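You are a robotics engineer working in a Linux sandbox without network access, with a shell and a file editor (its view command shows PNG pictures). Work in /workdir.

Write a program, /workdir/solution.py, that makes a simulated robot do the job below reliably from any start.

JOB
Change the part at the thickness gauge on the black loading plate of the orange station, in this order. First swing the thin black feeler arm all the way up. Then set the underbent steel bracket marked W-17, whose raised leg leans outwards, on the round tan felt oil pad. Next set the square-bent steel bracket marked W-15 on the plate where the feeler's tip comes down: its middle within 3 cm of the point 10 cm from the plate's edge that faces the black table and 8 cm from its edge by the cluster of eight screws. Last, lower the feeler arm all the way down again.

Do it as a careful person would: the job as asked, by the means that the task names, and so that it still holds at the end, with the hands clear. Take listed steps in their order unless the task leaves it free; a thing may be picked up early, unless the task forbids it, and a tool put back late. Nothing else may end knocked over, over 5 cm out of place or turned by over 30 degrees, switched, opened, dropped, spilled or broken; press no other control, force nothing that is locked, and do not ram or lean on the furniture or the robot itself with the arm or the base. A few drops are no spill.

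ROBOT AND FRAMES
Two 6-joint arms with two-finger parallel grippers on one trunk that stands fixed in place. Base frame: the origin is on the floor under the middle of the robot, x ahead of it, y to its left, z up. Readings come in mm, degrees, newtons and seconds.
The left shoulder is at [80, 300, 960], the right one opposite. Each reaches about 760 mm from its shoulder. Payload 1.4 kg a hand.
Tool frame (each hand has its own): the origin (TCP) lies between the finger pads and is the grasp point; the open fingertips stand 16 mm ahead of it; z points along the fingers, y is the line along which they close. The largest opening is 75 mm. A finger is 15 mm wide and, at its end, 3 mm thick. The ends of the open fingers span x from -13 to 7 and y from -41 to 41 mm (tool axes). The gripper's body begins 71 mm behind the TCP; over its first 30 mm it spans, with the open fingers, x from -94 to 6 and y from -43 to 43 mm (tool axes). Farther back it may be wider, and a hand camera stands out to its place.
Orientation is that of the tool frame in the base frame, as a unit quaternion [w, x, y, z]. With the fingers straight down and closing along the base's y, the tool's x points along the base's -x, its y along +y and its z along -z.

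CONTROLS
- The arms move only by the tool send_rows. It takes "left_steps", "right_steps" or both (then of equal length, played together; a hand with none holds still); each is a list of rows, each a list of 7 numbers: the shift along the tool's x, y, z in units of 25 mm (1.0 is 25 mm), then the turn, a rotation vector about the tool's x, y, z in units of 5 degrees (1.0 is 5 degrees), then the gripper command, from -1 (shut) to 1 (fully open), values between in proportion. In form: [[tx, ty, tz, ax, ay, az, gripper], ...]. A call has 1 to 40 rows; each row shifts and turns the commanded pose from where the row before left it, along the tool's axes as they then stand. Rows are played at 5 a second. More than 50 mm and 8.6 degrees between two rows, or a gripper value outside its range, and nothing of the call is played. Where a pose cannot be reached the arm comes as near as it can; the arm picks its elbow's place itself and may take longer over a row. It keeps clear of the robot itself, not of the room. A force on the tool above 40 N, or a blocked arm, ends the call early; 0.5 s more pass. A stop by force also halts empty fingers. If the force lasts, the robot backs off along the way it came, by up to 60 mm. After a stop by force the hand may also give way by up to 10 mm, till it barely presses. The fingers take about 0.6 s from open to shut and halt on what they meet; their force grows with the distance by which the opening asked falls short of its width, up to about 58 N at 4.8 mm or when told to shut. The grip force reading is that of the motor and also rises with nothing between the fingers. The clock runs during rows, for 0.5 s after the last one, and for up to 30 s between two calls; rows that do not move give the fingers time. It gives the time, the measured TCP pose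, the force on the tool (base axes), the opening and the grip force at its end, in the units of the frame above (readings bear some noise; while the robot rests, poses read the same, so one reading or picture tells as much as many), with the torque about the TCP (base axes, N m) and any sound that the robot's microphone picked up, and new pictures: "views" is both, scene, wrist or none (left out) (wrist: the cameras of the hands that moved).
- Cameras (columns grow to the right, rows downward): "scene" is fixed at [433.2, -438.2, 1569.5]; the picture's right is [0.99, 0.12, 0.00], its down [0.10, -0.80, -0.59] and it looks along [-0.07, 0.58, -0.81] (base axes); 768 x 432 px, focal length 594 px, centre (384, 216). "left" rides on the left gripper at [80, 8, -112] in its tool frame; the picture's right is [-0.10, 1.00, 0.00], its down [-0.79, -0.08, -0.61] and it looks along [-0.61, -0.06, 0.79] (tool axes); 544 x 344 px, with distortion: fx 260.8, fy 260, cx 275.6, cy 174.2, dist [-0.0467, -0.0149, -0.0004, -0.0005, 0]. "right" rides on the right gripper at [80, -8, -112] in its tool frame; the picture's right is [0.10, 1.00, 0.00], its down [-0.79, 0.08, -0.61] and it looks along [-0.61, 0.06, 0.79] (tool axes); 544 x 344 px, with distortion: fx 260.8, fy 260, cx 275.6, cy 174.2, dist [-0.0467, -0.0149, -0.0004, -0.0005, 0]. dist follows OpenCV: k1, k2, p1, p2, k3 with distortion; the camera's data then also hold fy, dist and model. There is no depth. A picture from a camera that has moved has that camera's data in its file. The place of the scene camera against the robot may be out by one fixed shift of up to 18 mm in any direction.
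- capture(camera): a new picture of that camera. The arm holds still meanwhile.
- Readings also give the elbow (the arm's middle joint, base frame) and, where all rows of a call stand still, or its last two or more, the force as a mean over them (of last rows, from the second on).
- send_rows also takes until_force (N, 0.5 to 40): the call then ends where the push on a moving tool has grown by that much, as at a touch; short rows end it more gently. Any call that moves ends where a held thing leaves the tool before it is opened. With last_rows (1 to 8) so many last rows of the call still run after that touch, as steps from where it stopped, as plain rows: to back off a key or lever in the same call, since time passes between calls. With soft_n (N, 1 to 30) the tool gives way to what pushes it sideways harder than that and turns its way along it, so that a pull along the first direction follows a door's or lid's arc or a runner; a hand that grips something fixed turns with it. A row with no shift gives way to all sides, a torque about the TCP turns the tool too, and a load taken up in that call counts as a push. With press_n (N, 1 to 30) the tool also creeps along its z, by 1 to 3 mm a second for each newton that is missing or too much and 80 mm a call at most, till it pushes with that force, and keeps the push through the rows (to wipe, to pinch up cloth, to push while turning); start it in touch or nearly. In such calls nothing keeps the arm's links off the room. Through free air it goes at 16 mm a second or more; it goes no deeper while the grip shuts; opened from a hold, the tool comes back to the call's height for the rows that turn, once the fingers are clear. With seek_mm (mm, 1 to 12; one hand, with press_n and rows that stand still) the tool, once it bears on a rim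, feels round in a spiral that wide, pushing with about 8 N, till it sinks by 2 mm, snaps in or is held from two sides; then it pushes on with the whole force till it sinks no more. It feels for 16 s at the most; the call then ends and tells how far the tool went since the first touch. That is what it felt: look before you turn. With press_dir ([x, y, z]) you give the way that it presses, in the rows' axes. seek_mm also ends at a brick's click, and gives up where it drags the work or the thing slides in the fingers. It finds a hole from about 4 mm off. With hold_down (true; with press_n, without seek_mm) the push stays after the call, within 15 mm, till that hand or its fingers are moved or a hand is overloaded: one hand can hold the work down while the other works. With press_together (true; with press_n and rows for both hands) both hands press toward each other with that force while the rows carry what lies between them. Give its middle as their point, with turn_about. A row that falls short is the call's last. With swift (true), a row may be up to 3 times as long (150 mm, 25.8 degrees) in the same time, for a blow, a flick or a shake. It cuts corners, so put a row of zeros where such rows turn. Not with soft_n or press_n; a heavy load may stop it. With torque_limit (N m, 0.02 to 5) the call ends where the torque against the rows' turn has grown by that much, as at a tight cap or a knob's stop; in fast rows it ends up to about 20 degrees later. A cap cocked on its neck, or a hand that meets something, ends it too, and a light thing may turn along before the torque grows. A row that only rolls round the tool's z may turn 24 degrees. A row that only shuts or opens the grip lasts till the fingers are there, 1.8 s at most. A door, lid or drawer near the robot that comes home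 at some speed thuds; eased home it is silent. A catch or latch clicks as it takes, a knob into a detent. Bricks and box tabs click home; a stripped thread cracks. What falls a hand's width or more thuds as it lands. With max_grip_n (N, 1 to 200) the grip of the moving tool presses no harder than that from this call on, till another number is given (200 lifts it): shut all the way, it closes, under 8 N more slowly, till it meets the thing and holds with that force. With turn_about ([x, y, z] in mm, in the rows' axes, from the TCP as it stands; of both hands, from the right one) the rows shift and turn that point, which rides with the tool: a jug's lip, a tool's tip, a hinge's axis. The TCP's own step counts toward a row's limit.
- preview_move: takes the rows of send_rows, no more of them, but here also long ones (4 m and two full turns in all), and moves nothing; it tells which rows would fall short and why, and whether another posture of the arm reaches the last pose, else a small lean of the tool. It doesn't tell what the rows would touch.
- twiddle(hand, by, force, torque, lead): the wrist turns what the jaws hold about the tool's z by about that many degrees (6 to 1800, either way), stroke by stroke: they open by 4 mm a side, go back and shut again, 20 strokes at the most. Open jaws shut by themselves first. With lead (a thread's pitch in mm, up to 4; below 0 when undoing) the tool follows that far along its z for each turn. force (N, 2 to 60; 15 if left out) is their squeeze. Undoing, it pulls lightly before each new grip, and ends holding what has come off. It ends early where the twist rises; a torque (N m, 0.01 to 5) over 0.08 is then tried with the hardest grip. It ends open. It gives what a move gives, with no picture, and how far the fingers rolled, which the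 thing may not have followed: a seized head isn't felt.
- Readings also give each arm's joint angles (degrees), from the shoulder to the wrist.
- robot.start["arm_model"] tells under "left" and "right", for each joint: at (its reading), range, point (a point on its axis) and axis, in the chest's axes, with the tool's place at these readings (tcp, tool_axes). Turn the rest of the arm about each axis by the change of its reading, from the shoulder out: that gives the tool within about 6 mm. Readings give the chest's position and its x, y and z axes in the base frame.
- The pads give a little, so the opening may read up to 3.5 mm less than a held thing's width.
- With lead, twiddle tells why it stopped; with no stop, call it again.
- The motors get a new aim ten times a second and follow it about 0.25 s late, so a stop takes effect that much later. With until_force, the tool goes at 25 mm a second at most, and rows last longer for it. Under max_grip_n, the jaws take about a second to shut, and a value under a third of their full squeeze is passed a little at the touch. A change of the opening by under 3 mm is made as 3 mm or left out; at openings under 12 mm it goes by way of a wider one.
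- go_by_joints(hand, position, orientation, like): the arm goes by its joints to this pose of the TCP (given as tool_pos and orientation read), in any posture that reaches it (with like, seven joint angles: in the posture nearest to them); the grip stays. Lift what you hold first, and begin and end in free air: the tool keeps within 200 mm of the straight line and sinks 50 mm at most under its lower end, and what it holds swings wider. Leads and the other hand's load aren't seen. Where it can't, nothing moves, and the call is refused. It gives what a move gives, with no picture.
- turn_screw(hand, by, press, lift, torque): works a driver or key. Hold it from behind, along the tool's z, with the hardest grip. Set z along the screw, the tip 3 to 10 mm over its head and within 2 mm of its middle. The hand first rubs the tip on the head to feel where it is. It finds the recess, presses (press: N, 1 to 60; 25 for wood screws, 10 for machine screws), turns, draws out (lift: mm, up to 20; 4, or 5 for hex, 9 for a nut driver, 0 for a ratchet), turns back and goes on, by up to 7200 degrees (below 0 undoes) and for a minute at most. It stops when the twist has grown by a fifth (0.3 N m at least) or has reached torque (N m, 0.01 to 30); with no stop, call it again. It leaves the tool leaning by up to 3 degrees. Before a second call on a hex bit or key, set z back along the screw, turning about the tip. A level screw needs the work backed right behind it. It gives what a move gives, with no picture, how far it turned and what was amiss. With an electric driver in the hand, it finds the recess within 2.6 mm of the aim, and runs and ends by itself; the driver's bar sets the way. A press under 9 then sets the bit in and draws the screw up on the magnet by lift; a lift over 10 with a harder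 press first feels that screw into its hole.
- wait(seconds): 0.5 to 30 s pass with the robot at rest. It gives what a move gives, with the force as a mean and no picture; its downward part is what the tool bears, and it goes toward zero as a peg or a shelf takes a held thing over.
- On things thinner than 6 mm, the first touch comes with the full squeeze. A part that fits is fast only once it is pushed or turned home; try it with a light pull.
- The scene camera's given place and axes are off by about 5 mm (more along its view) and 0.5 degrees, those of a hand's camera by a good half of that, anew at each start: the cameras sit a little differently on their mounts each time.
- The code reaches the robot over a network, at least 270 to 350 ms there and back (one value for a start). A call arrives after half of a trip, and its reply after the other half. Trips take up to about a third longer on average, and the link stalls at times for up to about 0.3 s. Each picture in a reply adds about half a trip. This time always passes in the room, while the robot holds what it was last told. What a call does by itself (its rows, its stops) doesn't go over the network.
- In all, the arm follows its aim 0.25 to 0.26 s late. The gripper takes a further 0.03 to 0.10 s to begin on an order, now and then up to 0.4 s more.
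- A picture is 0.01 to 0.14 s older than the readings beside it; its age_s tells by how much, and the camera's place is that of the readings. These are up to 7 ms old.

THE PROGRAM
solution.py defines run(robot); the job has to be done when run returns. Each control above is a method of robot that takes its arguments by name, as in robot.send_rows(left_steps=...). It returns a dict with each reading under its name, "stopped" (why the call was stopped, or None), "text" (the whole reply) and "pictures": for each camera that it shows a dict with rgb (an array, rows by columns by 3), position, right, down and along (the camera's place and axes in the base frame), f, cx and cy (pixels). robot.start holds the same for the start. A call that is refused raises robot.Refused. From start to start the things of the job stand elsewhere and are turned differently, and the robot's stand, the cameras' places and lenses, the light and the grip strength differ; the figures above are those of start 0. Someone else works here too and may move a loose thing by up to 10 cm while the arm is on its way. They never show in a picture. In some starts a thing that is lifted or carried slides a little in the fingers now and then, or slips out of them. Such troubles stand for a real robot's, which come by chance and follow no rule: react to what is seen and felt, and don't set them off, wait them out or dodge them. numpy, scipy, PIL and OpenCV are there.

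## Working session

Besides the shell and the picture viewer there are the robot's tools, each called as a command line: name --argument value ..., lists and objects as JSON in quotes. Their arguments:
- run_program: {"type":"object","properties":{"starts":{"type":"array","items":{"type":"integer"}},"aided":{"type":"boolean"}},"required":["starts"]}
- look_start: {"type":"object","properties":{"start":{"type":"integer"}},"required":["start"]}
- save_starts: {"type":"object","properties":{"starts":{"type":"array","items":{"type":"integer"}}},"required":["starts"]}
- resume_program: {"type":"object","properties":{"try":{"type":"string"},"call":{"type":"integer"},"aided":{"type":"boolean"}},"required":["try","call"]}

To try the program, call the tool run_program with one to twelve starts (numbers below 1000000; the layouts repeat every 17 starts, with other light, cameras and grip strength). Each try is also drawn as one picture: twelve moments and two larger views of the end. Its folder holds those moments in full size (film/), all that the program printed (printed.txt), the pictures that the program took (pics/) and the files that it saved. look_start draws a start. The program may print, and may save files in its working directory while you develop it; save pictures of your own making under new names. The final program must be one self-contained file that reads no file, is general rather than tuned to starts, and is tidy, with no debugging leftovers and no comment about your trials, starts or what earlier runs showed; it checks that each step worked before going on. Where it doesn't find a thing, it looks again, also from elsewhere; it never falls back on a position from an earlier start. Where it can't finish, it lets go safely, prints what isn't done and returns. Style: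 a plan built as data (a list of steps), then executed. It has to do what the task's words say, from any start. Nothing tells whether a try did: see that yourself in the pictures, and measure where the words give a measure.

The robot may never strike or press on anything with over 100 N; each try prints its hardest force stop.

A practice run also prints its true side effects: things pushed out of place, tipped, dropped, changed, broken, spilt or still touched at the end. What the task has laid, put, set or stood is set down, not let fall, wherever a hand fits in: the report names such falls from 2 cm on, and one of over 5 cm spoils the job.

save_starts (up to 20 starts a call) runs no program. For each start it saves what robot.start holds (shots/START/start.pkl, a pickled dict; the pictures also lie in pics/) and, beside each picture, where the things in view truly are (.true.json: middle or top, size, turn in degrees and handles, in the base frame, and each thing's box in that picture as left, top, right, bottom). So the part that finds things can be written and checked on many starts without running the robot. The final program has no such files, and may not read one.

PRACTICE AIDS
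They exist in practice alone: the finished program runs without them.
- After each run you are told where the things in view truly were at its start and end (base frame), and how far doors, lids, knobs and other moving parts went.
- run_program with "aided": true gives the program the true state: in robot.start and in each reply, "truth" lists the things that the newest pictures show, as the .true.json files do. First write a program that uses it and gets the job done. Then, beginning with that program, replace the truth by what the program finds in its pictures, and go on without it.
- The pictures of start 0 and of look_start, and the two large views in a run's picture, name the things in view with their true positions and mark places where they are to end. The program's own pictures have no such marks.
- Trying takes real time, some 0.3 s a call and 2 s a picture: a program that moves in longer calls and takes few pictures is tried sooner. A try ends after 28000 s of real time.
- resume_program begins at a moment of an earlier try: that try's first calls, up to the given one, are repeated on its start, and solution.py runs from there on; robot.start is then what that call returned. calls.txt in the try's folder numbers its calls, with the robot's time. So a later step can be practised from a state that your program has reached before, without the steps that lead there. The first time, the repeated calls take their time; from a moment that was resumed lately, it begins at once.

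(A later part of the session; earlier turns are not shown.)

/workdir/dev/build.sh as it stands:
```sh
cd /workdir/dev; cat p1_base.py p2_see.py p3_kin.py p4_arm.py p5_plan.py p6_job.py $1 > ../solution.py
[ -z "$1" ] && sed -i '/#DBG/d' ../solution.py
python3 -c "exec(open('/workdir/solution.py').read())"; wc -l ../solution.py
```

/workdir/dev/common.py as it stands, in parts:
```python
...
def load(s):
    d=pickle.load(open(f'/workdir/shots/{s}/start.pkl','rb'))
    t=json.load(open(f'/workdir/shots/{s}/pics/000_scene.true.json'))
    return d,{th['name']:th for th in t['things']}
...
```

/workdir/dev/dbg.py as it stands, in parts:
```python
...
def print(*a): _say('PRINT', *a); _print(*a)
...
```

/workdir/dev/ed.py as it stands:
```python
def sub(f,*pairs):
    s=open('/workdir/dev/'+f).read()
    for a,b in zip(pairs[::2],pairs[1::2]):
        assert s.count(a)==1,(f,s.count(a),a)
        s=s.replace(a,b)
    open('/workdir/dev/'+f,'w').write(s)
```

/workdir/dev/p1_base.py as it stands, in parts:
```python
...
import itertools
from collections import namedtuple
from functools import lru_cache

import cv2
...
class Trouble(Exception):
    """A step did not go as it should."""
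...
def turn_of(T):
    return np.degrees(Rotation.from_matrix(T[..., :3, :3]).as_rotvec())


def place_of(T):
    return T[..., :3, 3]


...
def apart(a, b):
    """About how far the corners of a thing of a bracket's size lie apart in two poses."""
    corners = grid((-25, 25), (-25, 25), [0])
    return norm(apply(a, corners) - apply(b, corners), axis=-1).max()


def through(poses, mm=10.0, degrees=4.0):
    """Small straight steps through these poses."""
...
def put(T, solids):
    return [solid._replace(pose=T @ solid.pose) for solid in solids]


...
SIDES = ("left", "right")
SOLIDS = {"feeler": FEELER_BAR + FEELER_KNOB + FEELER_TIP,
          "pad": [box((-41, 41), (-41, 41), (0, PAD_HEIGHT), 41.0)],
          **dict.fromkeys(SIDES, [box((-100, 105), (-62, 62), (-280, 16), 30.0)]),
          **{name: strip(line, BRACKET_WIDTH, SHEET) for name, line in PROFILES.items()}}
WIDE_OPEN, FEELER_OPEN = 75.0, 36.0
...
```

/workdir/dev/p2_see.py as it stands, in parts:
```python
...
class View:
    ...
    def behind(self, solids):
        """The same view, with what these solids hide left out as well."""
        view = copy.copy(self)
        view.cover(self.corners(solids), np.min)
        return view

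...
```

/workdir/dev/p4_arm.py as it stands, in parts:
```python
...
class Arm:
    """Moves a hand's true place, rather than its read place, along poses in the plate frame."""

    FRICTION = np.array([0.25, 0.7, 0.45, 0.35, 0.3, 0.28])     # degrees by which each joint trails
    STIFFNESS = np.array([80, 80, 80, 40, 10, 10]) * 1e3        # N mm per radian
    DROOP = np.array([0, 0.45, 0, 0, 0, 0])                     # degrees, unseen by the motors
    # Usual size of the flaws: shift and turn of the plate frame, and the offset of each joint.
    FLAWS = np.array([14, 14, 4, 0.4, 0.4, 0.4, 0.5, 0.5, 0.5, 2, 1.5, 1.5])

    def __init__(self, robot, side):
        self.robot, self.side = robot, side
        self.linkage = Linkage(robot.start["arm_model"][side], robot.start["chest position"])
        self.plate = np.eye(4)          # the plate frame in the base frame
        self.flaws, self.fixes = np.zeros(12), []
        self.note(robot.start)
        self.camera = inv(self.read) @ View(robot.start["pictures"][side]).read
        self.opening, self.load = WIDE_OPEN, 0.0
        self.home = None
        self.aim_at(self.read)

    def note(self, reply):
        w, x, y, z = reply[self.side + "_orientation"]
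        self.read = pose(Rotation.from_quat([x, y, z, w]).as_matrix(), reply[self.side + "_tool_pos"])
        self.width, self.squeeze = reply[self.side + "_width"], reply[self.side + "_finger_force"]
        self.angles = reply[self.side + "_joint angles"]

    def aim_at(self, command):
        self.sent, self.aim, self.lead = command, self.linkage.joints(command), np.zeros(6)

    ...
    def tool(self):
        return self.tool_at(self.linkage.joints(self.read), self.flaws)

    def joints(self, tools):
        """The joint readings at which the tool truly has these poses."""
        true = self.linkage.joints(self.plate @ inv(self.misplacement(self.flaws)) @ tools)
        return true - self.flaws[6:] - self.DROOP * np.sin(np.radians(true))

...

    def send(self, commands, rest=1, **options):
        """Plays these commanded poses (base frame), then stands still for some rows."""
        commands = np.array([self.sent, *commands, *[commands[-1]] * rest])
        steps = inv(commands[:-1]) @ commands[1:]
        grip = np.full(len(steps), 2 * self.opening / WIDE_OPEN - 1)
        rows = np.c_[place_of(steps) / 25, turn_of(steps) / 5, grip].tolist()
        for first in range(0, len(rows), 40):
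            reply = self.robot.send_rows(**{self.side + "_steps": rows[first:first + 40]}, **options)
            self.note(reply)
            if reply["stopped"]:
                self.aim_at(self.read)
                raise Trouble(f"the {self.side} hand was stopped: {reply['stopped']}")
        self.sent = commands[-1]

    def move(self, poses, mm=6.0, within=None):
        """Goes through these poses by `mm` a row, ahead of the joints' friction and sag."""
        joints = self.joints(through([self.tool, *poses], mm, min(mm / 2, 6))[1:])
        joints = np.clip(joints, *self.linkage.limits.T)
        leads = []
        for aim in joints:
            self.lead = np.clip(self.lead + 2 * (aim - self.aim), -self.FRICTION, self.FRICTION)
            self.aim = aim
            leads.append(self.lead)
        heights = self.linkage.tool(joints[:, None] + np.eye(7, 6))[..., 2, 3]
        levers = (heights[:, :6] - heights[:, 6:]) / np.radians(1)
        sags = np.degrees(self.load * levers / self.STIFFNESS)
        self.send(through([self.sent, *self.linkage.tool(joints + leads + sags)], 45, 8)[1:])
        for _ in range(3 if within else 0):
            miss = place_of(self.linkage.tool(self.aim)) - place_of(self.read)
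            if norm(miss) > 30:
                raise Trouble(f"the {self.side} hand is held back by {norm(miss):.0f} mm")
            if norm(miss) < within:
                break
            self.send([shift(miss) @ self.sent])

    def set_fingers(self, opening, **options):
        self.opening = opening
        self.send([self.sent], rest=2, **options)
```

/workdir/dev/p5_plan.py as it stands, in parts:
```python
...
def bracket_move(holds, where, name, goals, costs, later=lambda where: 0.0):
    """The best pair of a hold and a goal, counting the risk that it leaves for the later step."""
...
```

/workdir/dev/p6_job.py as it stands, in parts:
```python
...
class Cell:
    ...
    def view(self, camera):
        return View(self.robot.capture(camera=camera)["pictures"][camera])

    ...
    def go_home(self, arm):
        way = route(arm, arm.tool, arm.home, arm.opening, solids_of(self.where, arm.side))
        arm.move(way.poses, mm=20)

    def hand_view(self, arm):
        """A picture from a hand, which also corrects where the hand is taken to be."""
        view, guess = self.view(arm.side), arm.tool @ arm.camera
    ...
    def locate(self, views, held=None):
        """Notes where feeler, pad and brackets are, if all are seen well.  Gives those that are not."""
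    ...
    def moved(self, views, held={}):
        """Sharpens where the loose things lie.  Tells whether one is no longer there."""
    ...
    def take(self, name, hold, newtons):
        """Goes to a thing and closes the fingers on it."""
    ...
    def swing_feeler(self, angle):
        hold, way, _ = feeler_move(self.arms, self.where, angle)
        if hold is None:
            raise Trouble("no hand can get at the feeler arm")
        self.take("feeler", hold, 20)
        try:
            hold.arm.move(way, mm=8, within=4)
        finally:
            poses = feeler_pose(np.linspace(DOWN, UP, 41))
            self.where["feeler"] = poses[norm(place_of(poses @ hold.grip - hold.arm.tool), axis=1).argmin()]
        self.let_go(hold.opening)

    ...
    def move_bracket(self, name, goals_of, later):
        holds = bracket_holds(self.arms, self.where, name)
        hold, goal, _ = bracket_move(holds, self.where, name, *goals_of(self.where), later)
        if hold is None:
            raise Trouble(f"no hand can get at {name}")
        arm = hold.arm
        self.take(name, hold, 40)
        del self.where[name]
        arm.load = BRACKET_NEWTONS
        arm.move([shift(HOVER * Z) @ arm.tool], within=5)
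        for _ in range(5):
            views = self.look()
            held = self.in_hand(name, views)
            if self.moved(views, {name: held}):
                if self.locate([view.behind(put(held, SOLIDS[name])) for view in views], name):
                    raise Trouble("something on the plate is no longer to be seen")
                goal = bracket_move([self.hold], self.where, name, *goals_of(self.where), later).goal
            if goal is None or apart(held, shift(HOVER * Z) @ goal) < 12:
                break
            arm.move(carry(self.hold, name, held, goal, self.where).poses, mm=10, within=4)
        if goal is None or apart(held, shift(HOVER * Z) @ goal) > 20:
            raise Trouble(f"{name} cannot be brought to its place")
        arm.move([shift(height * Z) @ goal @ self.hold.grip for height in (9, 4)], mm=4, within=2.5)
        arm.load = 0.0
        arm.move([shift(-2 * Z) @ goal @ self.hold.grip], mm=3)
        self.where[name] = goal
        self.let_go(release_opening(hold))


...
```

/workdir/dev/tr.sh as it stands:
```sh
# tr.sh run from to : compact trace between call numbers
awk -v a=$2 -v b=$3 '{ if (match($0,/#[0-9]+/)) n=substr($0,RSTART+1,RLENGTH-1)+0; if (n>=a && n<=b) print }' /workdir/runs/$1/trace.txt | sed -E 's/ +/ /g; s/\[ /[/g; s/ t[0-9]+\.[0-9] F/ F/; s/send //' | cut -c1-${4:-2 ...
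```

run_program --starts '[16]' --aided true

```text
start 16: the program ran to its end; ended at 24 s after 15 calls; force stops 0; side effects: none; picture: runs/007_start16/film.png
truly, at the start (base frame, mm): thickness feeler arm middle [516.0, 258.0, 808.0], turned to -0.0 degrees (shut 0.0, open 40.0); underbent steel bracket middle [391.0, 300.0, 817.0], turned -99.0 degrees; felt oil pad middle [334.0, 403.0, 809.0], turned -81.0 degrees; steel angle bracket middle [504.0, 362.0, 820.0], turned 118.0 degrees; thickness feeler spot top [390.0, 275.0, 800.0], turned 90.0 degrees
truly, at the end (base frame, mm): thickness feeler arm middle [516.0, 258.0, 808.0], turned to -0.0 degrees (shut 0.0, open 40.0); underbent steel bracket middle [391.0, 300.0, 817.0], turned -99.0 degrees; felt oil pad middle [334.0, 403.0, 809.0], turned -81.0 degrees; steel angle bracket middle [504.0, 362.0, 820.0], turned 118.0 degrees; thickness feeler spot top [390.0, 275.0, 800.0], turned 90.0 degrees
truly, parts that move: thickness feeler arm turns from 0 (shut) to 40 (open) degrees: -0 at the start, -0 to -0 on the way, -0 at the end
_width: 74.9
left_finger_force: 0.1
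left_joint angles: [0.3, 40.0, 0.0, 25.6, 87.5, 90.3, -0.3]
left_elbow: [249.9, 299.0, 1162.1]
right_tool_pos: [397.4, -302.8, 883.9]
right_orientation: [0.0, 0.0, 1.0, -0.003]
right_contact_force: [-0.3, -0.3, 0.0]
right_ft_torque: [0.03, 0.07, -0.02]
right_width: 74.9
right_finger_force: 0.0
right_joint angles: [-0.2, 26.9, 0.0, 93.3, 59.8, 90.4, -0.3]
right_elbow: [199.1, -301.0, 1196.1]
chest position: [-0.1, -0.0, 960.0]
chest axes: [[1.0, 0.0, 0.0], [0.0, 1.0, 0.0], [0.0, 0.0, 1.0]]
after go sent [ -0.28  40.09  10.   101.87   0.34   0.3 ] lag [-0.04 -0.18 -1.33  0.41  0.12  0.  ] [-0.23  0.01  7.22]
GO None t: 6.9
left_tool_pos: [518.6, 299.0, 1086.7]
left_orientation: [0.238, 0.004, 0.971, 0.002]
left_contact_force: [0.1, 0.6, -0.9]
left_ft_torque: [0.0, -0.03, 0.0]
left_width: 74.9
left_finger_force: 0.0
left_joint angles: [0.2, 40.2, 0.0, 24.7, 87.7, 90.3, -0.4]
left_elbow: [249.9, 299.0, 1162.1]
right_tool_pos: [397.4, -302.8, 883.9]
right_orientation: [0.0, 0.0, 1.0, -0.003]
right_contact_force: [0.0, 0.7, -0.2]
right_ft_torque: [0.03, 0.01, -0.01]
right_width: 74.9
right_finger_force: 0.1
right_joint angles: [-0.2, 26.9, 0.0, 93.3, 59.8, 90.4, -0.3]
right_elbow: [199.1, -301.0, 1196.1]
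chest position: [-0.1, -0.0, 960.0]
chest axes: [[1.0, 0.0, 0.0], [0.0, 1.0, 0.0], [0.0, 0.0, 1.0]]
after go sent [ -0.28  40.09  10.   101.87   0.34   0.3 ] lag [-0.04 -0.14 -0.82  0.47  0.12  0.  ] [-1.03  0.01  4.42]
a sent [ 11.53  37.17  10.   101.51 -14.49  29.26] lag [ 0.2   0.76 -1.89  1.04 -0.16  0.37] [-0.28  1.36  1.81]
b sent [ -0.53  40.57  10.   101.87   0.64   0.02] lag [-0.21  1.48 -2.08  1.42  0.16 -0.27] [ 0.35 -1.44 -3.25]
a sent [ 11.53  36.38  10.   101.87 -14.43  29.22] lag [ 0.23  1.61 -3.44  1.96 -0.55  0.55] [0.27 0.62 1.72]
b sent [ -0.53  40.57  10.   101.87   0.64   0.02] lag [-0.14  0.7  -0.12  0.35  0.19 -0.43] [ 0.45 -0.94 -5.15]
GO 15.8
after go sent [ -0.28  40.09  10.   101.87   0.34   0.3 ] lag [-0.11  0.12  0.   -0.03  0.07 -0.19] [ 0.07 -0.79 -1.18]
a sent [ 11.66  36.54  10.   101.51 -14.5   29.49] lag [ 0.12  0.97 -2.52  1.18 -0.11  0.31] [0.4  0.93 3.04]
b sent [ -0.53  40.57  10.   101.87   0.64   0.02] lag [-0.07  0.38 -0.04  0.12  0.26 -0.33] [ 0.55 -0.04 -2.75]
a sent [ 11.33  36.5   10.   101.87 -14.42  29.27] lag [ 0.3   0.33  0.    0.06 -0.12  0.38] [ 0.56  2.39 -2.41]
b sent [ -0.53  40.57  10.   101.87   0.64   0.02] lag [-0.18  0.55 -0.58  0.38  0.31 -0.43] [ 0.55 -0.84 -1.85]
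```

```bash
cd /workdir/dev; grep -v '^right_\|^chest\|^left_\(ft\|width\|finger\|contact\|elbow\)' ../runs/007_start16/printed.txt | cut -c1-900 | head -24
```

```text
up sent [ -0.28  40.09  10.   101.87   0.34   0.3 ] lag [-0.1  -0.86  0.   -0.93  0.15 -0.04] [ 1.87 -0.39  7.72]
PREVIEW0 {'stopped': None, 'text': 'every row is in reach', 'every row is in reach': '', 'truth': [{'name': 'thickness feeler arm', 'centre': [516.0, 258.0, 808.0], 'handles': [[430.0, 258.0, 832.0]], 'moves': 'turns', 'axis': [0.0, 1.0, 0.0], 'pivot': [630.0, 258.0, 765.0], 'now': -0.0, 'shut_open': [0.0, 40.0]}, {'name': 'underbent steel bracket', 'centre': [391.0, 300.0, 817.0], 'size': [60.0, 73.0, 34.0], 'yaw': -99.0, 'tilt': 0, 'foot_top_z': [800.0, 834.0]}, {'name': 'felt oil pad', 'centre': [334.0, 403.0, 809.0], 'size': [82.0, 82.0, 19.0], 'yaw': -81.0, 'tilt': 0, 'foot_top_z': [800.0, 819.0]}, {'name': 'steel angle bracket', 'centre': [504.0, 362.0, 820.0], 'size': [60.0, 50.0, 40.0], 'yaw': 118.0, 'tilt': 0, 'foot_top_z': [800.0, 840.0]}, {'name': 'thickness feeler spot', 'top': [390.0, 275.0, 800.0], 'size': [120.0, 120.0], 'yaw': 90.0}]}
PREVIEW1 left hand would fall short: row 1, 2 (row 1: joint 4 at its end (1 is at the shoulder); short by 200.0 mm and 0.0 degrees; no clear posture reaches the last pose from here)
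FAR None t: 4.7
left_tool_pos: [519.0, 299.3, 1083.7]
left_orientation: [0.231, 0.004, 0.973, 0.002]
left_joint angles: [0.2, 41.9, 0.0, 22.1, 89.3, 90.3, -0.4]
left hand out of reach, approached as far as the arm can: row 1 (row 1: joint 4 at its end (1 is at the shoulder); short by 25.0 mm and 0.0 degrees)
left joints allow a turn about the tool's z of: [120.0, -120.0]
[ -0.19  41.08  10.   102.21   0.2    0.33]
GO None t: 5.8
left_tool_pos: [517.8, 299.0, 1083.9]
left_orientation: [0.233, 0.004, 0.973, 0.002]
left_joint angles: [0.3, 40.0, 0.0, 25.6, 87.5, 90.3, -0.3]
after go sent [ -0.28  40.09  10.   101.87   0.34   0.3 ] lag [-0.04 -0.18 -1.33  0.41  0.12  0.  ] [-0.23  0.01  7.22]
GO None t: 6.9
left_tool_pos: [518.6, 299.0, 1086.7]
left_orientation: [0.238, 0.004, 0.971, 0.002]
left_joint angles: [0.2, 40.2, 0.0, 24.7, 87.7, 90.3, -0.4]
after go sent [ -0.28  40.09  10.   101.87   0.34   0.3 ] lag [-0.04 -0.14 -0.82  0.47  0.12  0.  ] [-1.03  0.01  4.42]
a sent [ 11.53  37.17  10.   101.51 -14.49  29.26] lag [ 0.2   0.76 -1.89  1.04 -0.16  0.37] [-0.28  1.36  1.81]
b sent [ -0.53  40.57  10.   101.87   0.64   0.02] lag [-0.21  1.48 -2.08  1.42  0.16 -0.27] [ 0.35 -1.44 -3.25]
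a sent [ 11.53  36.38  10.   101.87 -14.43  29.22] lag [ 0.23  1.61 -3.44  1.96 -0.55  0.55] [0.27 0.62 1.72]
b sent [ -0.53  40.57  10.   101.87   0.64   0.02] lag [-0.14  0.7  -0.12  0.35  0.19 -0.43] [ 0.45 -0.94 -5.15]
```

```bash
cd /workdir/dev; cat > /tmp/e.py <<'E'
from ed import sub
s=open('p4_arm.py').read()
a=s.index('    def send(self, commands')
s=s[:a]+'''    def send(self, commands, rest=1, **options):
        """Plays these commanded poses (base frame), then stands still for some rows."""
        commands = np.array([self.sent, *commands, *[commands[-1]] * rest])
        steps = inv(commands[:-1]) @ commands[1:]
        grip = np.full(len(steps), 2 * self.opening / WIDE_OPEN - 1)
        rows = np.c_[place_of(steps) / 25, turn_of(steps) / 5, grip].tolist()
        for first in range(0, len(rows), 40):
            reply = self.robot.send_rows(**{self.side + "_steps": rows[first:first + 40]}, **options)
            self.note(reply)
            if reply["stopped"] or "short by" in reply["text"]:
                self.aim_at(self.read)
                raise Trouble(f"the {self.side} hand stopped: {reply['stopped'] or 'out of reach'}")
        self.sent = commands[-1]

    def anchor(self):
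        """Gives the last command anew as an absolute pose, since rows only tell steps."""
        x, y, z, w = Rotation.from_matrix(self.sent[:3, :3]).as_quat().tolist()
        with suppress(self.robot.Refused):
            self.note(self.robot.go_by_joints(hand=self.side, position=place_of(self.sent).tolist(),
                                              orientation=[w, x, y, z], like=self.angles))

    def drive(self, joints):
        """Sends these joint commands.  Gives how far the tool stays from its aim."""
        commands = self.linkage.tool(np.clip(joints, *self.linkage.limits.T))
        self.send(through([self.sent, *commands], 45, 8)[1:])
        gap = norm(place_of(self.linkage.tool(self.aim) - self.read))
        if gap > 35:
            raise Trouble(f"the {self.side} hand is held back by {gap:.0f} mm")
        return gap

    def move(self, poses, mm=6.0, within=np.inf):
        """Goes through these poses by `mm` a row, ahead of the joints' friction and sag."""
        aims = self.joints(through([self.tool, *poses], mm, min(mm / 2, 6))[1:])
        aims = np.clip(aims, *self.linkage.limits.T)
        leads = []
        for aim in aims:
            self.lead = np.clip(self.lead + 2 * (aim - self.aim), -self.FRICTION, self.FRICTION)
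            self.aim = aim
            leads.append(self.lead)
        heights = self.linkage.tool(aims[:, None] + np.eye(7, 6))[..., 2, 3]
        levers = (heights[:, :6] - heights[:, 6:]) / np.radians(1)
        commands = aims + leads + self.trim + np.degrees(self.load * levers / self.STIFFNESS)
        gap, command = self.drive(commands), commands[-1]
        if self.opening:
            self.trim = np.clip(self.trim + 0.35 * (self.aim - self.linkage.joints(self.read)), -1, 1)
        for _ in range(3):
            if gap < within:
                break
            miss = self.aim - self.linkage.joints(self.read)
            lead = np.where(abs(miss) > 0.12, np.sign(miss) * self.FRICTION, self.lead)
            command, self.lead = command + miss + 0.8 * (lead - self.lead), lead
            gap = self.drive([command])

    def set_fingers(self, opening, **options):
        self.opening = opening
        self.send([self.sent], rest=2, **options)
'''
open('p4_arm.py','w').write(s)
sub('p4_arm.py','np.array([0.25, 0.7, 0.45, 0.35, 0.3, 0.28]) ','np.array([0.25, 0.55, 0.45, 0.4, 0.37, 0.35])',
 '[80, 80, 80, 40, 10, 10]','[80, 80, 80, 14, 14, 14]',
 "        self.opening, self.load = WIDE_OPEN, 0.0\n","        self.opening, self.load = WIDE_OPEN, 0.0\n        self.trim = np.zeros(6)         # by how much the joints trail whichever way they move\n")
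sub('p1_base.py','from collections import namedtuple\n','from collections import namedtuple\nfrom contextlib import suppress\n')
sub('p6_job.py','''        arm.move(way.poses, mm=20)

''','''        arm.move(way.poses, mm=20)
        arm.anchor()

''','self.take("feeler", hold, 20)','self.take("feeler", hold, 13)',
'''            if self.moved(views, {name: held}):
                if self.locate([view.behind(put(held, SOLIDS[name])) for view in views], name):
                    raise Trouble("something on the plate is no longer to be seen")
                goal = bracket_move([self.hold], self.where, name, *goals_of(self.where), later).goal
''','''            moved = self.moved(views, {name: held})
            if moved and self.locate([view.behind(put(held, SOLIDS[name])) for view in views], name):
                raise Trouble("something on the plate is no longer to be seen")
            if moved or apart(inv(hold.grip), inv(self.hold.grip)) > 6:
                hold = self.hold
                goal = bracket_move([hold], self.where, name, *goals_of(self.where), later).goal
''')
E
PYTHONPATH=. python3 /tmp/e.py; bash build.sh dbg.py; python3 - <<'E'
exec(open('/workdir/dev/all.py').read())
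for h in SIDES: print(ARMS[h].linkage.limits)
import pickle
s=pickle.load(open('/workdir/shots/0/start.pkl','rb'));print(s['arm_model']['left']['range'], s['arm_model']['left']['at'])
E
```

```text
1343 ../solution.py
[[-173.   148. ]
 [ -88.   118. ]
 [  10.   161.3]
 [ -74.2  101.8]
 [ -88.    88. ]
 [-118.   118. ]]
[[-148.   173. ]
 [ -88.   118. ]
 [  10.   161.2]
 [ -74.2  101.8]
 [ -88.    88. ]
 [-118.   118. ]]
[[-148.0, 173.0], [-88.0, 118.0], [0.0, 0.0], [2.0, 175.0], [-88.0, 88.0], [2.0, 178.0], [-118.0, 118.0]] [-0.25, 26.68, 0.0, 93.23, 60.08, 89.6, -0.23]
```

run_program --starts '[16,8,11,12,13,15]' --aided true

```text
start 16: the program ran to its end; ended at 240 s after 113 calls; force stops 0; side effects: none; picture: runs/008_start16/film.png
truly, at the start (base frame, mm): thickness feeler arm middle [516.0, 258.0, 808.0], turned to -0.0 degrees (shut 0.0, open 40.0); underbent steel bracket middle [391.0, 300.0, 817.0], turned -99.0 degrees; felt oil pad middle [334.0, 403.0, 809.0], turned -81.0 degrees; steel angle bracket middle [504.0, 362.0, 820.0], turned 118.0 degrees; thickness feeler spot top [390.0, 275.0, 800.0], turned 90.0 degrees
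truly, at the end (base frame, mm): thickness feeler arm middle [517.0, 258.0, 810.0], turned to 0.5 degrees (shut 0.0, open 40.0); underbent steel bracket middle [337.0, 398.0, 836.0], turned -145.0 degrees; felt oil pad middle [334.0, 403.0, 809.0], turned -81.0 degrees; steel angle bracket middle [415.0, 271.0, 820.0], turned 90.0 degrees; thickness feeler spot top [390.0, 275.0, 800.0], turned 90.0 degrees
truly, parts that move: thickness feeler arm turns from 0 (shut) to 40 (open) degrees: -0 at the start, -0 to 40 on the way, 0.5 at the end
Step: swing the feeler arm all the way up
Step: set W-17 on the oil pad
Step: set W-15 under the feeler
Step: lower the feeler arm all the way
The job is done.

start 8: the program ran to its end; ended at 207 s after 102 calls; force stops 0; side effects: none; picture: runs/008_start8/film.png
truly, at the start (base frame, mm): thickness feeler arm middle [512.0, -76.0, 808.0], turned to -0.0 degrees (shut 0.0, open 40.0); underbent steel bracket middle [407.0, 50.0, 817.0], turned 55.0 degrees; felt oil pad middle [490.0, 115.0, 809.0], turned -106.0 degrees; steel angle bracket middle [546.0, 25.0, 820.0], turned -44.0 degrees; thickness feeler spot top [435.0, 25.0, 800.0], turned 45.0 degrees; thin steel cover plate middle [697.0, -343.0, 761.0], turned 41.0 degrees; third sensor pin middle [473.0, -616.0, 767.0], slid to -0.0 (shut 0.0, open 0.0); degreaser pad middle [815.0, -260.0, 776.0], turned 45.0 degrees; thick steel cover plate middle [795.0, -449.0, 761.0], turned 50.0 degrees
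truly, at the end (base frame, mm): thickness feeler arm middle [512.0, -77.0, 810.0], turned to 0.5 degrees (shut 0.0, open 40.0); underbent steel bracket middle [487.0, 118.0, 836.0], turned 76.0 degrees; felt oil pad middle [490.0, 115.0, 809.0], turned -106.0 degrees; steel angle bracket middle [461.0, 2.0, 820.0], turned -5.0 degrees; thickness feeler spot top [435.0, 25.0, 800.0], turned 45.0 degrees
truly, parts that move: thickness feeler arm turns from 0 (shut) to 40 (open) degrees: -0 at the start, -0 to 40 on the way, 0.5 at the end; third sensor pin slides from 0 (shut) to 0 (open) mm: -0 at the start, -0 to -0 on the way, -0 at the end
Step: swing the feeler arm all the way up
Step: set W-17 on the oil pad
Step: set W-15 under the feeler
Step: lower the feeler arm all the way
The job is done.

start 11: the program ran to its end; ended at 216 s after 108 calls; force stops 0; side effects: none; picture: runs/008_start11/film.png
truly, at the start (base frame, mm): thickness feeler arm middle [547.0, -112.0, 808.0], turned to -0.0 degrees (shut 0.0, open 40.0); underbent steel bracket middle [433.0, 22.0, 817.0], turned 31.0 degrees; felt oil pad middle [499.0, 115.0, 809.0], turned -54.0 degrees; steel angle bracket middle [578.0, -24.0, 820.0], turned 163.0 degrees; thickness feeler spot top [470.0, -11.0, 800.0], turned 45.0 degrees; thin steel cover plate middle [732.0, -378.0, 761.0], turned 41.0 degrees; third sensor pin middle [508.0, -652.0, 767.0], slid to -0.0 (shut 0.0, open 0.0); wide jaw gripper middle [158.0, 627.0, 735.0], turned 45.0 degrees
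truly, at the end (base frame, mm): thickness feeler arm middle [548.0, -112.0, 810.0], turned to 0.5 degrees (shut 0.0, open 40.0); underbent steel bracket middle [497.0, 117.0, 836.0], turned 46.0 degrees; felt oil pad middle [499.0, 115.0, 809.0], turned -54.0 degrees; steel angle bracket middle [481.0, -48.0, 820.0], turned 116.0 degrees; thickness feeler spot top [470.0, -11.0, 800.0], turned 45.0 degrees
truly, parts that move: thickness feeler arm turns from 0 (shut) to 40 (open) degrees: -0 at the start, -0 to 39.9 on the way, 0.5 at the end; third sensor pin slides from 0 (shut) to 0 (open) mm: -0 at the start, -0 to -0 on the way, -0 at the end
Step: swing the feeler arm all the way up
Step: set W-17 on the oil pad
Trouble: something on the plate has been moved
Step: set W-17 on the oil pad
Step: set W-15 under the feeler
Step: lower the feeler arm all the way
The job is done.

start 12: the program ran to its end; ended at 197 s after 100 calls; force stops 0; side effects: none; picture: runs/008_start12/film.png
truly, at the start (base frame, mm): thickness feeler arm middle [547.0, -112.0, 808.0], turned to -0.0 degrees (shut 0.0, open 40.0); underbent steel bracket middle [448.0, 8.0, 817.0], turned -32.0 degrees; felt oil pad middle [545.0, 76.0, 809.0], turned -38.0 degrees; steel angle bracket middle [581.0, -55.0, 820.0], turned 39.0 degrees; thickness feeler spot top [470.0, -11.0, 800.0], turned 45.0 degrees; thin steel cover plate middle [732.0, -378.0, 761.0], turned 41.0 degrees; third sensor pin middle [508.0, -652.0, 767.0], slid to -0.0 (shut 0.0, open 0.0); wide jaw gripper middle [158.0, 627.0, 735.0], turned 45.0 degrees
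truly, at the end (base frame, mm): thickness feeler arm middle [548.0, -112.0, 810.0], turned to 0.5 degrees (shut 0.0, open 40.0); underbent steel bracket middle [544.0, 76.0, 836.0], turned 61.0 degrees; felt oil pad middle [545.0, 76.0, 809.0], turned -38.0 degrees; steel angle bracket middle [498.0, -37.0, 820.0], turned -24.0 degrees; thickness feeler spot top [470.0, -11.0, 800.0], turned 45.0 degrees
truly, parts that move: thickness feeler arm turns from 0 (shut) to 40 (open) degrees: -0 at the start, -0 to 40 on the way, 0.5 at the end; third sensor pin slides from 0 (shut) to 0 (open) mm: -0 at the start, -0 to -0 on the way, -0 at the end
Step: swing the feeler arm all the way up
Step: set W-17 on the oil pad
Step: set W-15 under the feeler
Step: lower the feeler arm all the way
The job is done.

start 13: the program ran to its end; ended at 215 s after 109 calls; force stops 0; side effects: none; picture: runs/008_start13/film.png
truly, at the start (base frame, mm): thickness feeler arm middle [512.0, -76.0, 808.0], turned to -0.0 degrees (shut 0.0, open 40.0); underbent steel bracket middle [395.0, 70.0, 817.0], turned 117.0 degrees; felt oil pad middle [483.0, 148.0, 809.0], turned -90.0 degrees; steel angle bracket middle [528.0, -43.0, 820.0], turned -76.0 degrees; thickness feeler spot top [435.0, 25.0, 800.0], turned 45.0 degrees; thin steel cover plate middle [697.0, -343.0, 761.0], turned 41.0 degrees; third sensor pin middle [473.0, -616.0, 767.0], slid to -0.0 (shut 0.0, open 0.0); degreaser pad middle [815.0, -260.0, 776.0], turned 45.0 degrees; thick steel cover plate middle [795.0, -449.0, 761.0], turned 50.0 degrees
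truly, at the end (base frame, mm): thickness feeler arm middle [512.0, -77.0, 810.0], turned to 0.5 degrees (shut 0.0, open 40.0); underbent steel bracket middle [480.0, 144.0, 836.0], turned 119.0 degrees; felt oil pad middle [483.0, 148.0, 809.0], turned -91.0 degrees; steel angle bracket middle [466.0, -1.0, 820.0], turned -8.0 degrees; thickness feeler spot top [435.0, 25.0, 800.0], turned 45.0 degrees
truly, parts that move: thickness feeler arm turns from 0 (shut) to 40 (open) degrees: -0 at the start, -0 to 40 on the way, 0.5 at the end; third sensor pin slides from 0 (shut) to 0 (open) mm: -0 at the start, -0 to -0 on the way, -0 at the end
Step: swing the feeler arm all the way up
Step: set W-17 on the oil pad
Step: set W-15 under the feeler
Step: lower the feeler arm all the way
The job is done.

start 15: the program ran to its end; ended at 174 s after 86 calls; force stops 0; side effects: none; picture: runs/008_start15/film.png
truly, at the start (base frame, mm): thickness feeler arm middle [547.0, -112.0, 808.0], turned to -0.0 degrees (shut 0.0, open 40.0); underbent steel bracket middle [434.0, 8.0, 817.0], turned -109.0 degrees; felt oil pad middle [538.0, 83.0, 809.0], turned -81.0 degrees; steel angle bracket middle [607.0, -21.0, 820.0], turned 139.0 degrees; thickness feeler spot top [470.0, -11.0, 800.0], turned 45.0 degrees; thin steel cover plate middle [732.0, -378.0, 761.0], turned 41.0 degrees; third sensor pin middle [508.0, -652.0, 767.0], slid to -0.0 (shut 0.0, open 0.0); wide jaw gripper middle [158.0, 627.0, 735.0], turned 45.0 degrees
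truly, at the end (base frame, mm): thickness feeler arm middle [547.0, -112.0, 808.0], turned to -0.0 degrees (shut 0.0, open 40.0); underbent steel bracket middle [533.0, 81.0, 836.0], turned 120.0 degrees; felt oil pad middle [538.0, 83.0, 809.0], turned -81.0 degrees; steel angle bracket middle [513.0, -23.0, 820.0], turned 122.0 degrees; thickness feeler spot top [470.0, -11.0, 800.0], turned 45.0 degrees
truly, parts that move: thickness feeler arm turns from 0 (shut) to 40 (open) degrees: -0 at the start, -0 to 40 on the way, -0 at the end; third sensor pin slides from 0 (shut) to 0 (open) mm: -0 at the start, -0 to -0 on the way, -0 at the end
Step: swing the feeler arm all the way up
Step: set W-17 on the oil pad
Step: set W-15 under the feeler
Trouble: something on the plate has been moved
Step: lower the feeler arm all the way
The job is done.
```

View /workdir/runs/008_start15/film.png

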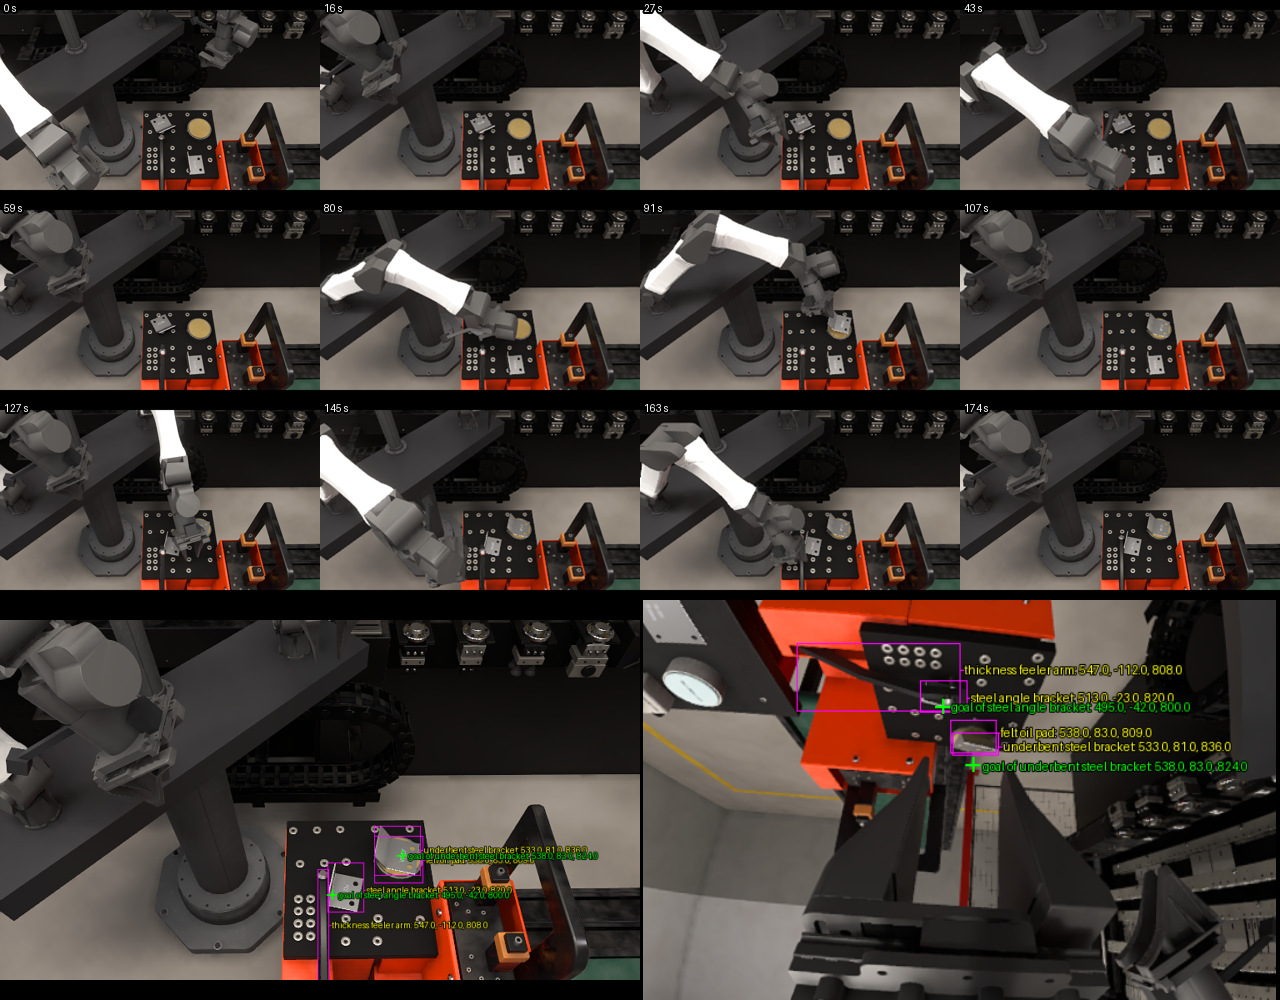

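View /workdir/start0/pics/000_scene.png

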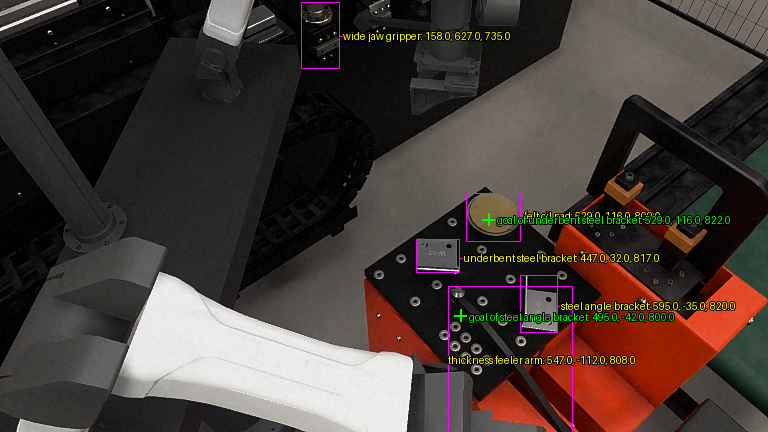

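```bash
cd /workdir/dev; grep -h "TAKE\|in hand\|cpu" ../runs/008_start{16,11,13}/trace.txt | sed -E 's/ +/ /g; s/\[ /[/g' | cut -c1-170; cat off.py hd.py
```

```text
TAKE feeler left risk 0.38 open 36 tilt 40 skew [-0 0 0] at [0 174 30] cpu 7
TAKE W-17 left risk 0.28 open 56 tilt 55 skew [9 -0 -44] at [8 31 28] cpu 16
 in hand W-17 [66 227 21] y127 t2 [true [65 231] z19 y131 t4] slid [7.6 -2.3 -1.7] [-0.7 2.5 3.9] q0.66
 in hand W-17 [136 297 39] y119 t1 [true [136 297] z37 y123 t4] slid [3.6 0.2 -3.3] [0.5 -1.4 0.3] q0.73
TAKE W-15 left risk 0.03 open 32 tilt 24 skew [-1 0 8] at [13 24 30] cpu 50
 in hand W-15 [108 124 17] y37 t4 [true [107 126] z17 y37 t1] slid [-1 0.6 0.4] [-3.5 -0.4 0.8] q0.52
 in hand W-15 [14 215 21] y-1 t1 [true [15 215] z19 y-1 t3] slid [0.3 -0 -1.1] [0.2 0.8 0.6] q0.54
TAKE feeler left risk 0.23 open 36 tilt 11 skew [-0 0 0] at [0 217 36] cpu 56
cpu 61
TAKE feeler right risk 0.12 open 36 tilt 42 skew [-0 -0 -0] at [0 174 30] cpu 7
TAKE W-17 left risk 0.09 open 24 tilt 47 skew [2 -0 -1] at [7 33 31] cpu 15
TAKE W-17 left risk 0.09 open 24 tilt 33 skew [3 -0 -2] at [2 34 31] cpu 24
 in hand W-17 [-4 215 16] y-16 t2 [true [-3 215] z15 y-17 t2] slid [2.2 0.8 2.2] [1.2 -1.6 0.6] q0.51
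 in hand W-17 [124 315 38] y-1 t3 [true [124 313] z34 y-1 t2] slid [-0.7 -0.7 -1.5] [0.1 2.6 -0.8] q0.56
TAKE W-15 left risk 0.07 open 32 tilt 48 skew [8 -0 -10] at [7 24 26] cpu 35
 in hand W-15 [84 145 8] y109 t8 [true [86 146] z4 y109 t8] slid [8.4 1.6 8.3] [-0.2 1.8 -0.4] q0.60
 in hand W-15 [-0 208 15] y69 t1 [true [-1 209] z15 y70 t0] slid [2.2 -0.5 -0.5] [-0.2 -0.8 1.8] q0.53
TAKE feeler right risk 0.30 open 36 tilt 32 skew [0 0 0] at [-0 154 27] cpu 44
cpu 49
TAKE feeler right risk 0.12 open 36 tilt 36 skew [0 -0 0] at [-0 174 31] cpu 7
TAKE W-17 right risk 0.08 open 24 tilt 40 skew [0 0 -2] at [-3 35 32] cpu 16
 in hand W-17 [24 299 19] y70 t3 [true [22 299] z19 y70 t1] slid [-2.6 -1.1 4 ] [-1.8 -0 -1.1] q0.57
 in hand W-17 [134 297 44] y76 t1 [true [134 296] z42 y75 t2] slid [-1.2 0.6 -0.8] [-0.3 1.5 0.2] q0.56
TAKE W-15 left risk 0.09 open 32 tilt 43 skew [-4 0 7] at [-13 24 32] cpu 27
 in hand W-15 [32 124 17] y-117 t5 [true [35 124] z15 y-116 t5] slid [-0.6 -0.9 1.1] [0.6 0.2 0.6] q0.51
 in hand W-15 [20 207 24] y-49 t2 [true [21 207] z23 y-49 t1] slid [1 0.5 -1.3] [-0.5 -1.8 -0.7] q0.53
TAKE feeler right risk 0.15 open 36 tilt 32 skew [-0 -0 0] at [-0 174 31] cpu 36
cpu 41
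exec(''.join(open(f).read() for f in('p1_base.py','p2_see.py','p3_kin.py','p4_arm.py','p5_plan.py','hd.py')))
class Fake: pass
def setup(s):
    d,T=common.load(s);R,o=common.frame(T);B=pose(R,o);r=Fake();r.start=d
    arms=[Arm(r,h) for h in SIDES]
    for a in arms: a.plate=B
    sc=inv(B)@View(d['pictures']['scene']).read
    where={k:Tof(B,T[NM[k]]) for k in NM};where['feeler']=feeler_pose(0.)
    for a,b in zip(arms,arms[::-1]): a.home=where[a.side]=home_of(a,b,sc)
    return arms,where,B
def desc(m,name,where):
    if m.hold is None: return 'NONE'
    h=m.hold;z=h.tool[:3,2]
    sk=turn_of(inv(where[name])@h.tool@inv(h.grip))
    return f'{h.arm.side[0]} risk {m.risk:.2f} hold {h.risk:.2f} open {h.opening:.0f} tilt {np.degrees(np.arccos(-z[2])):.0f} skew {sk.round()} at {place_of(h.grip).round()} q {h.arm.joints(h.tool).round()} '+(f'goal {place_of(m.goal)[:2].round()} {yaw_of(m.goal):.0f}' if name!='feeler' else f'end {h.arm.joints(m.goal[-1]).round()} roll {np.degrees(np.arccos(abs(h.grip[0,1]))):.0f} turn {norm(turn_of(m.goal[-1]@inv(h.tool))):.0f}')
def plan(arms,where,out=print):
    t=time.time()
    down=lambda w: feeler_move(arms,w,0.).risk
    def w15(w,later=lambda w:0): return bracket_move(bracket_holds(arms,w,'W-15'),w,'W-15',*gauge_goals(w),later)
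    m1=feeler_move(arms,where,40.);out('  up  ',desc(m1,'feeler',where),'%.1fs'%(time.time()-t));where={**where,'feeler':feeler_pose(40.)}
    m2=bracket_move(bracket_holds(arms,where,'W-17'),where,'W-17',*pad_goals(where),lambda w:risk_table(bracket_holds(arms,w,'W-15',2),w,'W-15',*gauge_goals(w)).min(initial=9));out('  W17 ',desc(m2,'W-17',where),'%.1fs'%(time.time()-t))
    where['W-17']=m2.goal if m2.hold else pad_goals(where)[0][0]
    m3=w15(where,down);out('  W15 ',desc(m3,'W-15',where),'%.1fs'%(time.time()-t))
    where['W-15']=m3.goal if m3.hold else gauge_goals(where)[0][0]
    m4=feeler_move(arms,where,0.);out('  down',desc(m4,'feeler',where),'%.1fs'%(time.time()-t))
    return m1,m2,m3,m4
if __name__=='__main__':
  for s in map(int,sys.argv[1:]):
    arms,where,B=setup(s)
    print(s,*[f'{place_of(B@a.home).round()} {a.joints(a.home).round()}' for a in arms],*[f'{k} {place_of(where[k])[:2].round()} {yaw_of(where[k]):.0f}' for k in NM])
    plan(arms,where)
import common,time,pickle,sys
from mont import mont
np.set_printoptions(suppress=True,precision=1,linewidth=170)
def qT(r,h): 
    q=r[h+'_orientation'];return pose(Rotation.from_quat([q[1],q[2],q[3],q[0]]).as_matrix(),r[h+'_tool_pos'])
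NM={'W-17':'underbent steel bracket','W-15':'steel angle bracket','pad':'felt oil pad'}
def Tof(B,t): return inv(B)@shift([*t['centre'][:2],800])@turn(t['yaw']*Z)
def crop(v,pts,extra=(),half=60,out=360,color=(0,255,0)):
    px=v.project(pts);c=(px.max(0)+px.min(0))/2;half=max(20,(px.max(0)-px.min(0)).max()*0.65);k=out/2/half
    M=np.array([[k,0,out/2-k*c[0]],[0,k,out/2-k*c[1]]]);im=cv2.warpAffine(np.uint8(v.rgb),M,(out,out),flags=cv2.INTER_CUBIC)
    for p in px: cv2.circle(im,tuple(np.int32((p*k+M[:,2])*8)),8,color,-1,cv2.LINE_AA,3)
    return im
def wire(v,im,solids,M=None,color=(0,255,0)):
    for T,half,_ in solids:
        C=grid(*zip(-half,half))
        for a,b in itertools.combinations(range(8),2):
            if (C[a]!=C[b]).sum()==1:
                P=apply(T,np.linspace(C[a],C[b],12));P[:,2]=np.maximum(P[:,2],0)
                if apply(inv(v.pose),P)[:,2].min()<20: continue
                px=v.project(P)
                if M is not None: px=px*M[0,0]+M[:,2]
                cv2.polylines(im,[np.int32(px*8)],False,color,1,cv2.LINE_AA,3)
def zoom(v,pts,out=520):
    px=v.project(pts);c=(px.max(0)+px.min(0))/2;half=min(260,max(20,(px.max(0)-px.min(0)).max()*0.55));k=out/2/half
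    M=np.array([[k,0,out/2-k*c[0]],[0,k,out/2-k*c[1]]]);return cv2.warpAffine(np.uint8(v.rgb),M,(out,out),flags=cv2.INTER_CUBIC),M
def views_of(L):
    out={}
    for k,d in L['views'].items():
        v=View(dict(rgb=d['rgb'],down=d['read'][:3,1],along=d['read'][:3,2],position=d['read'][:3,3],f=d['focal'][0],fy=d['focal'][1],cx=d['centre'][0]+.5,cy=d['centre'][1]+.5,dist=d['lens']))
        v.pose=d['pose'];v.exact=d['exact'];out[k]=v
    balls=[]
    for h,(tool,w,cam,err,read,plate) in L['tools'].items():
        a=ARMS[h];a.plate=plate;balls.append(np.c_[a.balls(tool,w)])
    for v in out.values(): v.prepare(np.concatenate(balls))
    return out
class Fake: pass
if 'Arm' in globals():
    _r=Fake();_r.start=common.load(0)[0];ARMS={h:Arm(_r,h) for h in SIDES}
def truth_of(L):
    B=L['B'];w={}
    for k,x in L['truth'].items():
        w[k]=feeler_pose(float(x)) if k=='feeler' else inv(B)@shift([*x['centre'][:2],x['foot_top_z'][0]])@turn(x['yaw']*Z)
    return w
```

```bash
cd /workdir/dev; bash tr.sh 008_start16 19 82 150 | grep -v "fix\|moved\|LOCATE\|in hand"
```

```text
 #20 l n12 F[0.6, 0.0, 1.7] w36.0 g0.1 
 move l to [0 175 28] miss [1.1 0.3 -0.5] [0.2 -0 0.1] q[-8 19 115 9 5 -3] [true -0.0]
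 #21 l n3 F[-0.3, 0.2, 0.5] w9.8 g31.3 
 #22 l n21 F[-14.4, 0.4, -6.4] w9.8 g31.4 
 #23 l n2 F[-5.0, 0.6, -6.2] w9.8 g31.7 
 #24 l n2 F[2.4, -0.3, -3.7] w9.8 g31.0 
 #25 l n2 F[-0.9, 0.7, -5.2] w10.1 g13.1 
 move l to [0 90 127] miss [0.1 -6.1 1.5] [-1.6 -0.3 -0.2] q[-6 51 29 87 2 -2] [true 40.0]
 #26 l n3 F[-3.1, 1.0, -2.9] w36.0 g0.1 
 #27 l n9 F[6.3, -0.5, 2.4] w36.0 g0.0 
 move l to [-2 84 206] miss [0.5 -1.8 -2.4] [0 -0.3 -0.2] q[-6 36 41 76 3 -2] 
 #28 l n21 F[1.5, -2.3, 2.2] w36.0 g0.1 
 move l to [51 405 247] miss [-1.5 1.2 1.1] [-0.7 0.1 -0 ] q[3 -28 97 91 -0 6] 
 #29 go_b l n0 F[1.5, -1.1, 2.3] w36.0 g0.0 
PRINT Step: set W-17 on the oil pad
TAKE W-17 left risk 0.28 open 56 tilt 55 skew [9 -0 -44] at [8 31 28] cpu 16
 #33 l n16 F[-2.7, 3.0, -0.4] w55.9 g0.2 
 move l to [7 246 109] miss [0.5 0.5 -1.8] [0.4 0 -0.2] q[-24 12 102 54 47 -35] 
 #35 l n8 F[-3.3, 2.8, 0.0] w55.9 g0.1 
 move l to [-3 209 76] miss [1 1 -0.6] [0.4 -0.2 0.1] q[-25 27 92 56 55 -45] 
 #39 l n12 F[-4.7, 1.5, 3.3] w55.9 g0.0 
 move l to [30 208 28] miss [-0.1 -0 0.8] [-0.1 -0.1 -0.3] q[-21 30 100 39 55 -38] [true [42 239] z0 y171 t0]
 #40 l n3 F[-0.7, 0.9, 3.1] w1.4 g53.5 
 #41 l n5 F[0.9, -1.1, -3.6] w1.2 g53.0 
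 move l to [39 212 53] miss [2.3 -1.2 1.5] [-0.1 -0.5 0.1] q[-21 28 99 44 58 -37] [true [65 231] z19 y131 t4]
 #45 l n15 F[2.7, -2.4, -1.3] w1.2 g52.7 
 move l to [109 280 72] miss [0 -0.2 0.3] [-0.7 0.2 -0.1] q[-11 4 129 19 51 -10] [true [136 297] z37 y123 t4]
 #49 l n7 F[0.1, -0.5, 1.4] w1.2 g53.0 
 move l to [112 276 56] miss [0 -0.8 -0.7] [-0.4 0.6 0.2] q[-10 9 128 17 51 -11] [true [138 293] z20 y124 t4]
 #50 l n3 F[-0.4, -0.5, 3.3] w1.4 g52.9 
 move l to [112 276 50] miss [1.3 -1.3 2.7] [-0.6 -0 0.3] q[-10 10 128 15 51 -11] [true [140 292] z19 y125 t3]
 #51 l n3 F[0.2, -0.2, 0.7] w22.3 g0.0 
 #52 l n9 F[0.1, 1.2, -2.0] w22.3 g0.1 
 move l to [79 276 96] miss [0.9 0.4 -0.1] [0 0.5 -0.1] q[-17 5 119 37 54 -21] 
 #53 l n13 F[-0.8, -1.3, -3.2] w22.3 g0.1 
 move l to [51 405 247] miss [-0.5 2.1 2.2] [-0.4 -0.1 0.3] q[3 -28 97 92 -0 6] 
 #54 go_b l n0 F[-1.4, -2.3, -3.2] w22.3 g0.1 
 #58 l n5 F[-3.1, 0.2, -2.3] w22.3 g0.1 
 move l to [55 339 242] miss [0.5 -0.5 -2.1] [0.8 -0.3 -0.1] q[2 -6 82 94 0 5] 
 #62 l n7 F[1.1, -0.8, 1.4] w22.3 g0.1 
 move l to [51 405 247] miss [-0.2 -3.3 1.6] [-0.9 0.1 -0.1] q[3 -28 97 91 -0 6] 
 #63 go_b l n0 F[1.0, -0.9, 0.5] w22.3 g0.1 
 #64 r n13 F[2.5, 4.0, 2.4] w74.9 g0.2 
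 move r to [-34 285 234] miss [-107 57.7 -66.5] [0.2 -0.1 -0.2] q[61 56 10 102 0 -0] 
 #68 r n11 F[1.7, 1.4, 1.6] w74.9 g0.0 
 move r to [-240 402 275] miss [0.9 0.8 0.2] [-0.1 0 -0 ] q[62 0 74 72 -0 0] 
 #69 go_b r n0 F[0.6, 0.2, -0.1] w74.9 g0.0 
PRINT Step: set W-15 under the feeler
TAKE W-15 left risk 0.03 open 32 tilt 24 skew [-1 0 8] at [13 24 30] cpu 50
 #70 l n17 F[-2.7, -1.0, -1.4] w32.4 g0.2 
 move l to [102 191 107] miss [0.3 3.3 -1.3] [0.6 0.3 0.2] q[11 21 82 65 -19 59] 
 #72 l n6 F[-4.0, -0.9, -0.3] w32.4 g0.0 
 move l to [110 161 87] miss [-0.1 1.2 -1.2] [0.3 0.4 0.4] q[12 30 74 67 -21 66] 
 #76 l n12 F[1.0, 0.2, 1.9] w32.4 g0.1 
 move l to [105 152 30] miss [-0.8 -0.5 -0.3] [-0.4 0.1 -0.3] q[11 36 79 56 -20 65] [true [104 126] z0 y28 t0]
 #77 l n3 F[-1.3, 0.0, 0.7] w1.4 g53.3 
 #78 l n5 F[-0.7, -0.1, -3.0] w1.4 g52.9 
 move l to [104 152 48] miss [-1 1.1 -2.2] [0.7 0.1 0 ] q[11 34 77 59 -21 65] [true [107 126] z17 y37 t1]
 #82 l n19 F[0.1, 0.3, 0.9] w1.4 g54.1 
 move l to [28 240 50] miss [-0.5 0.2 -0 ] [-0.1 0.1 -0 ] q[1 25 90 72 -23 96] [true [15 214] z19 y-1 t3]
```

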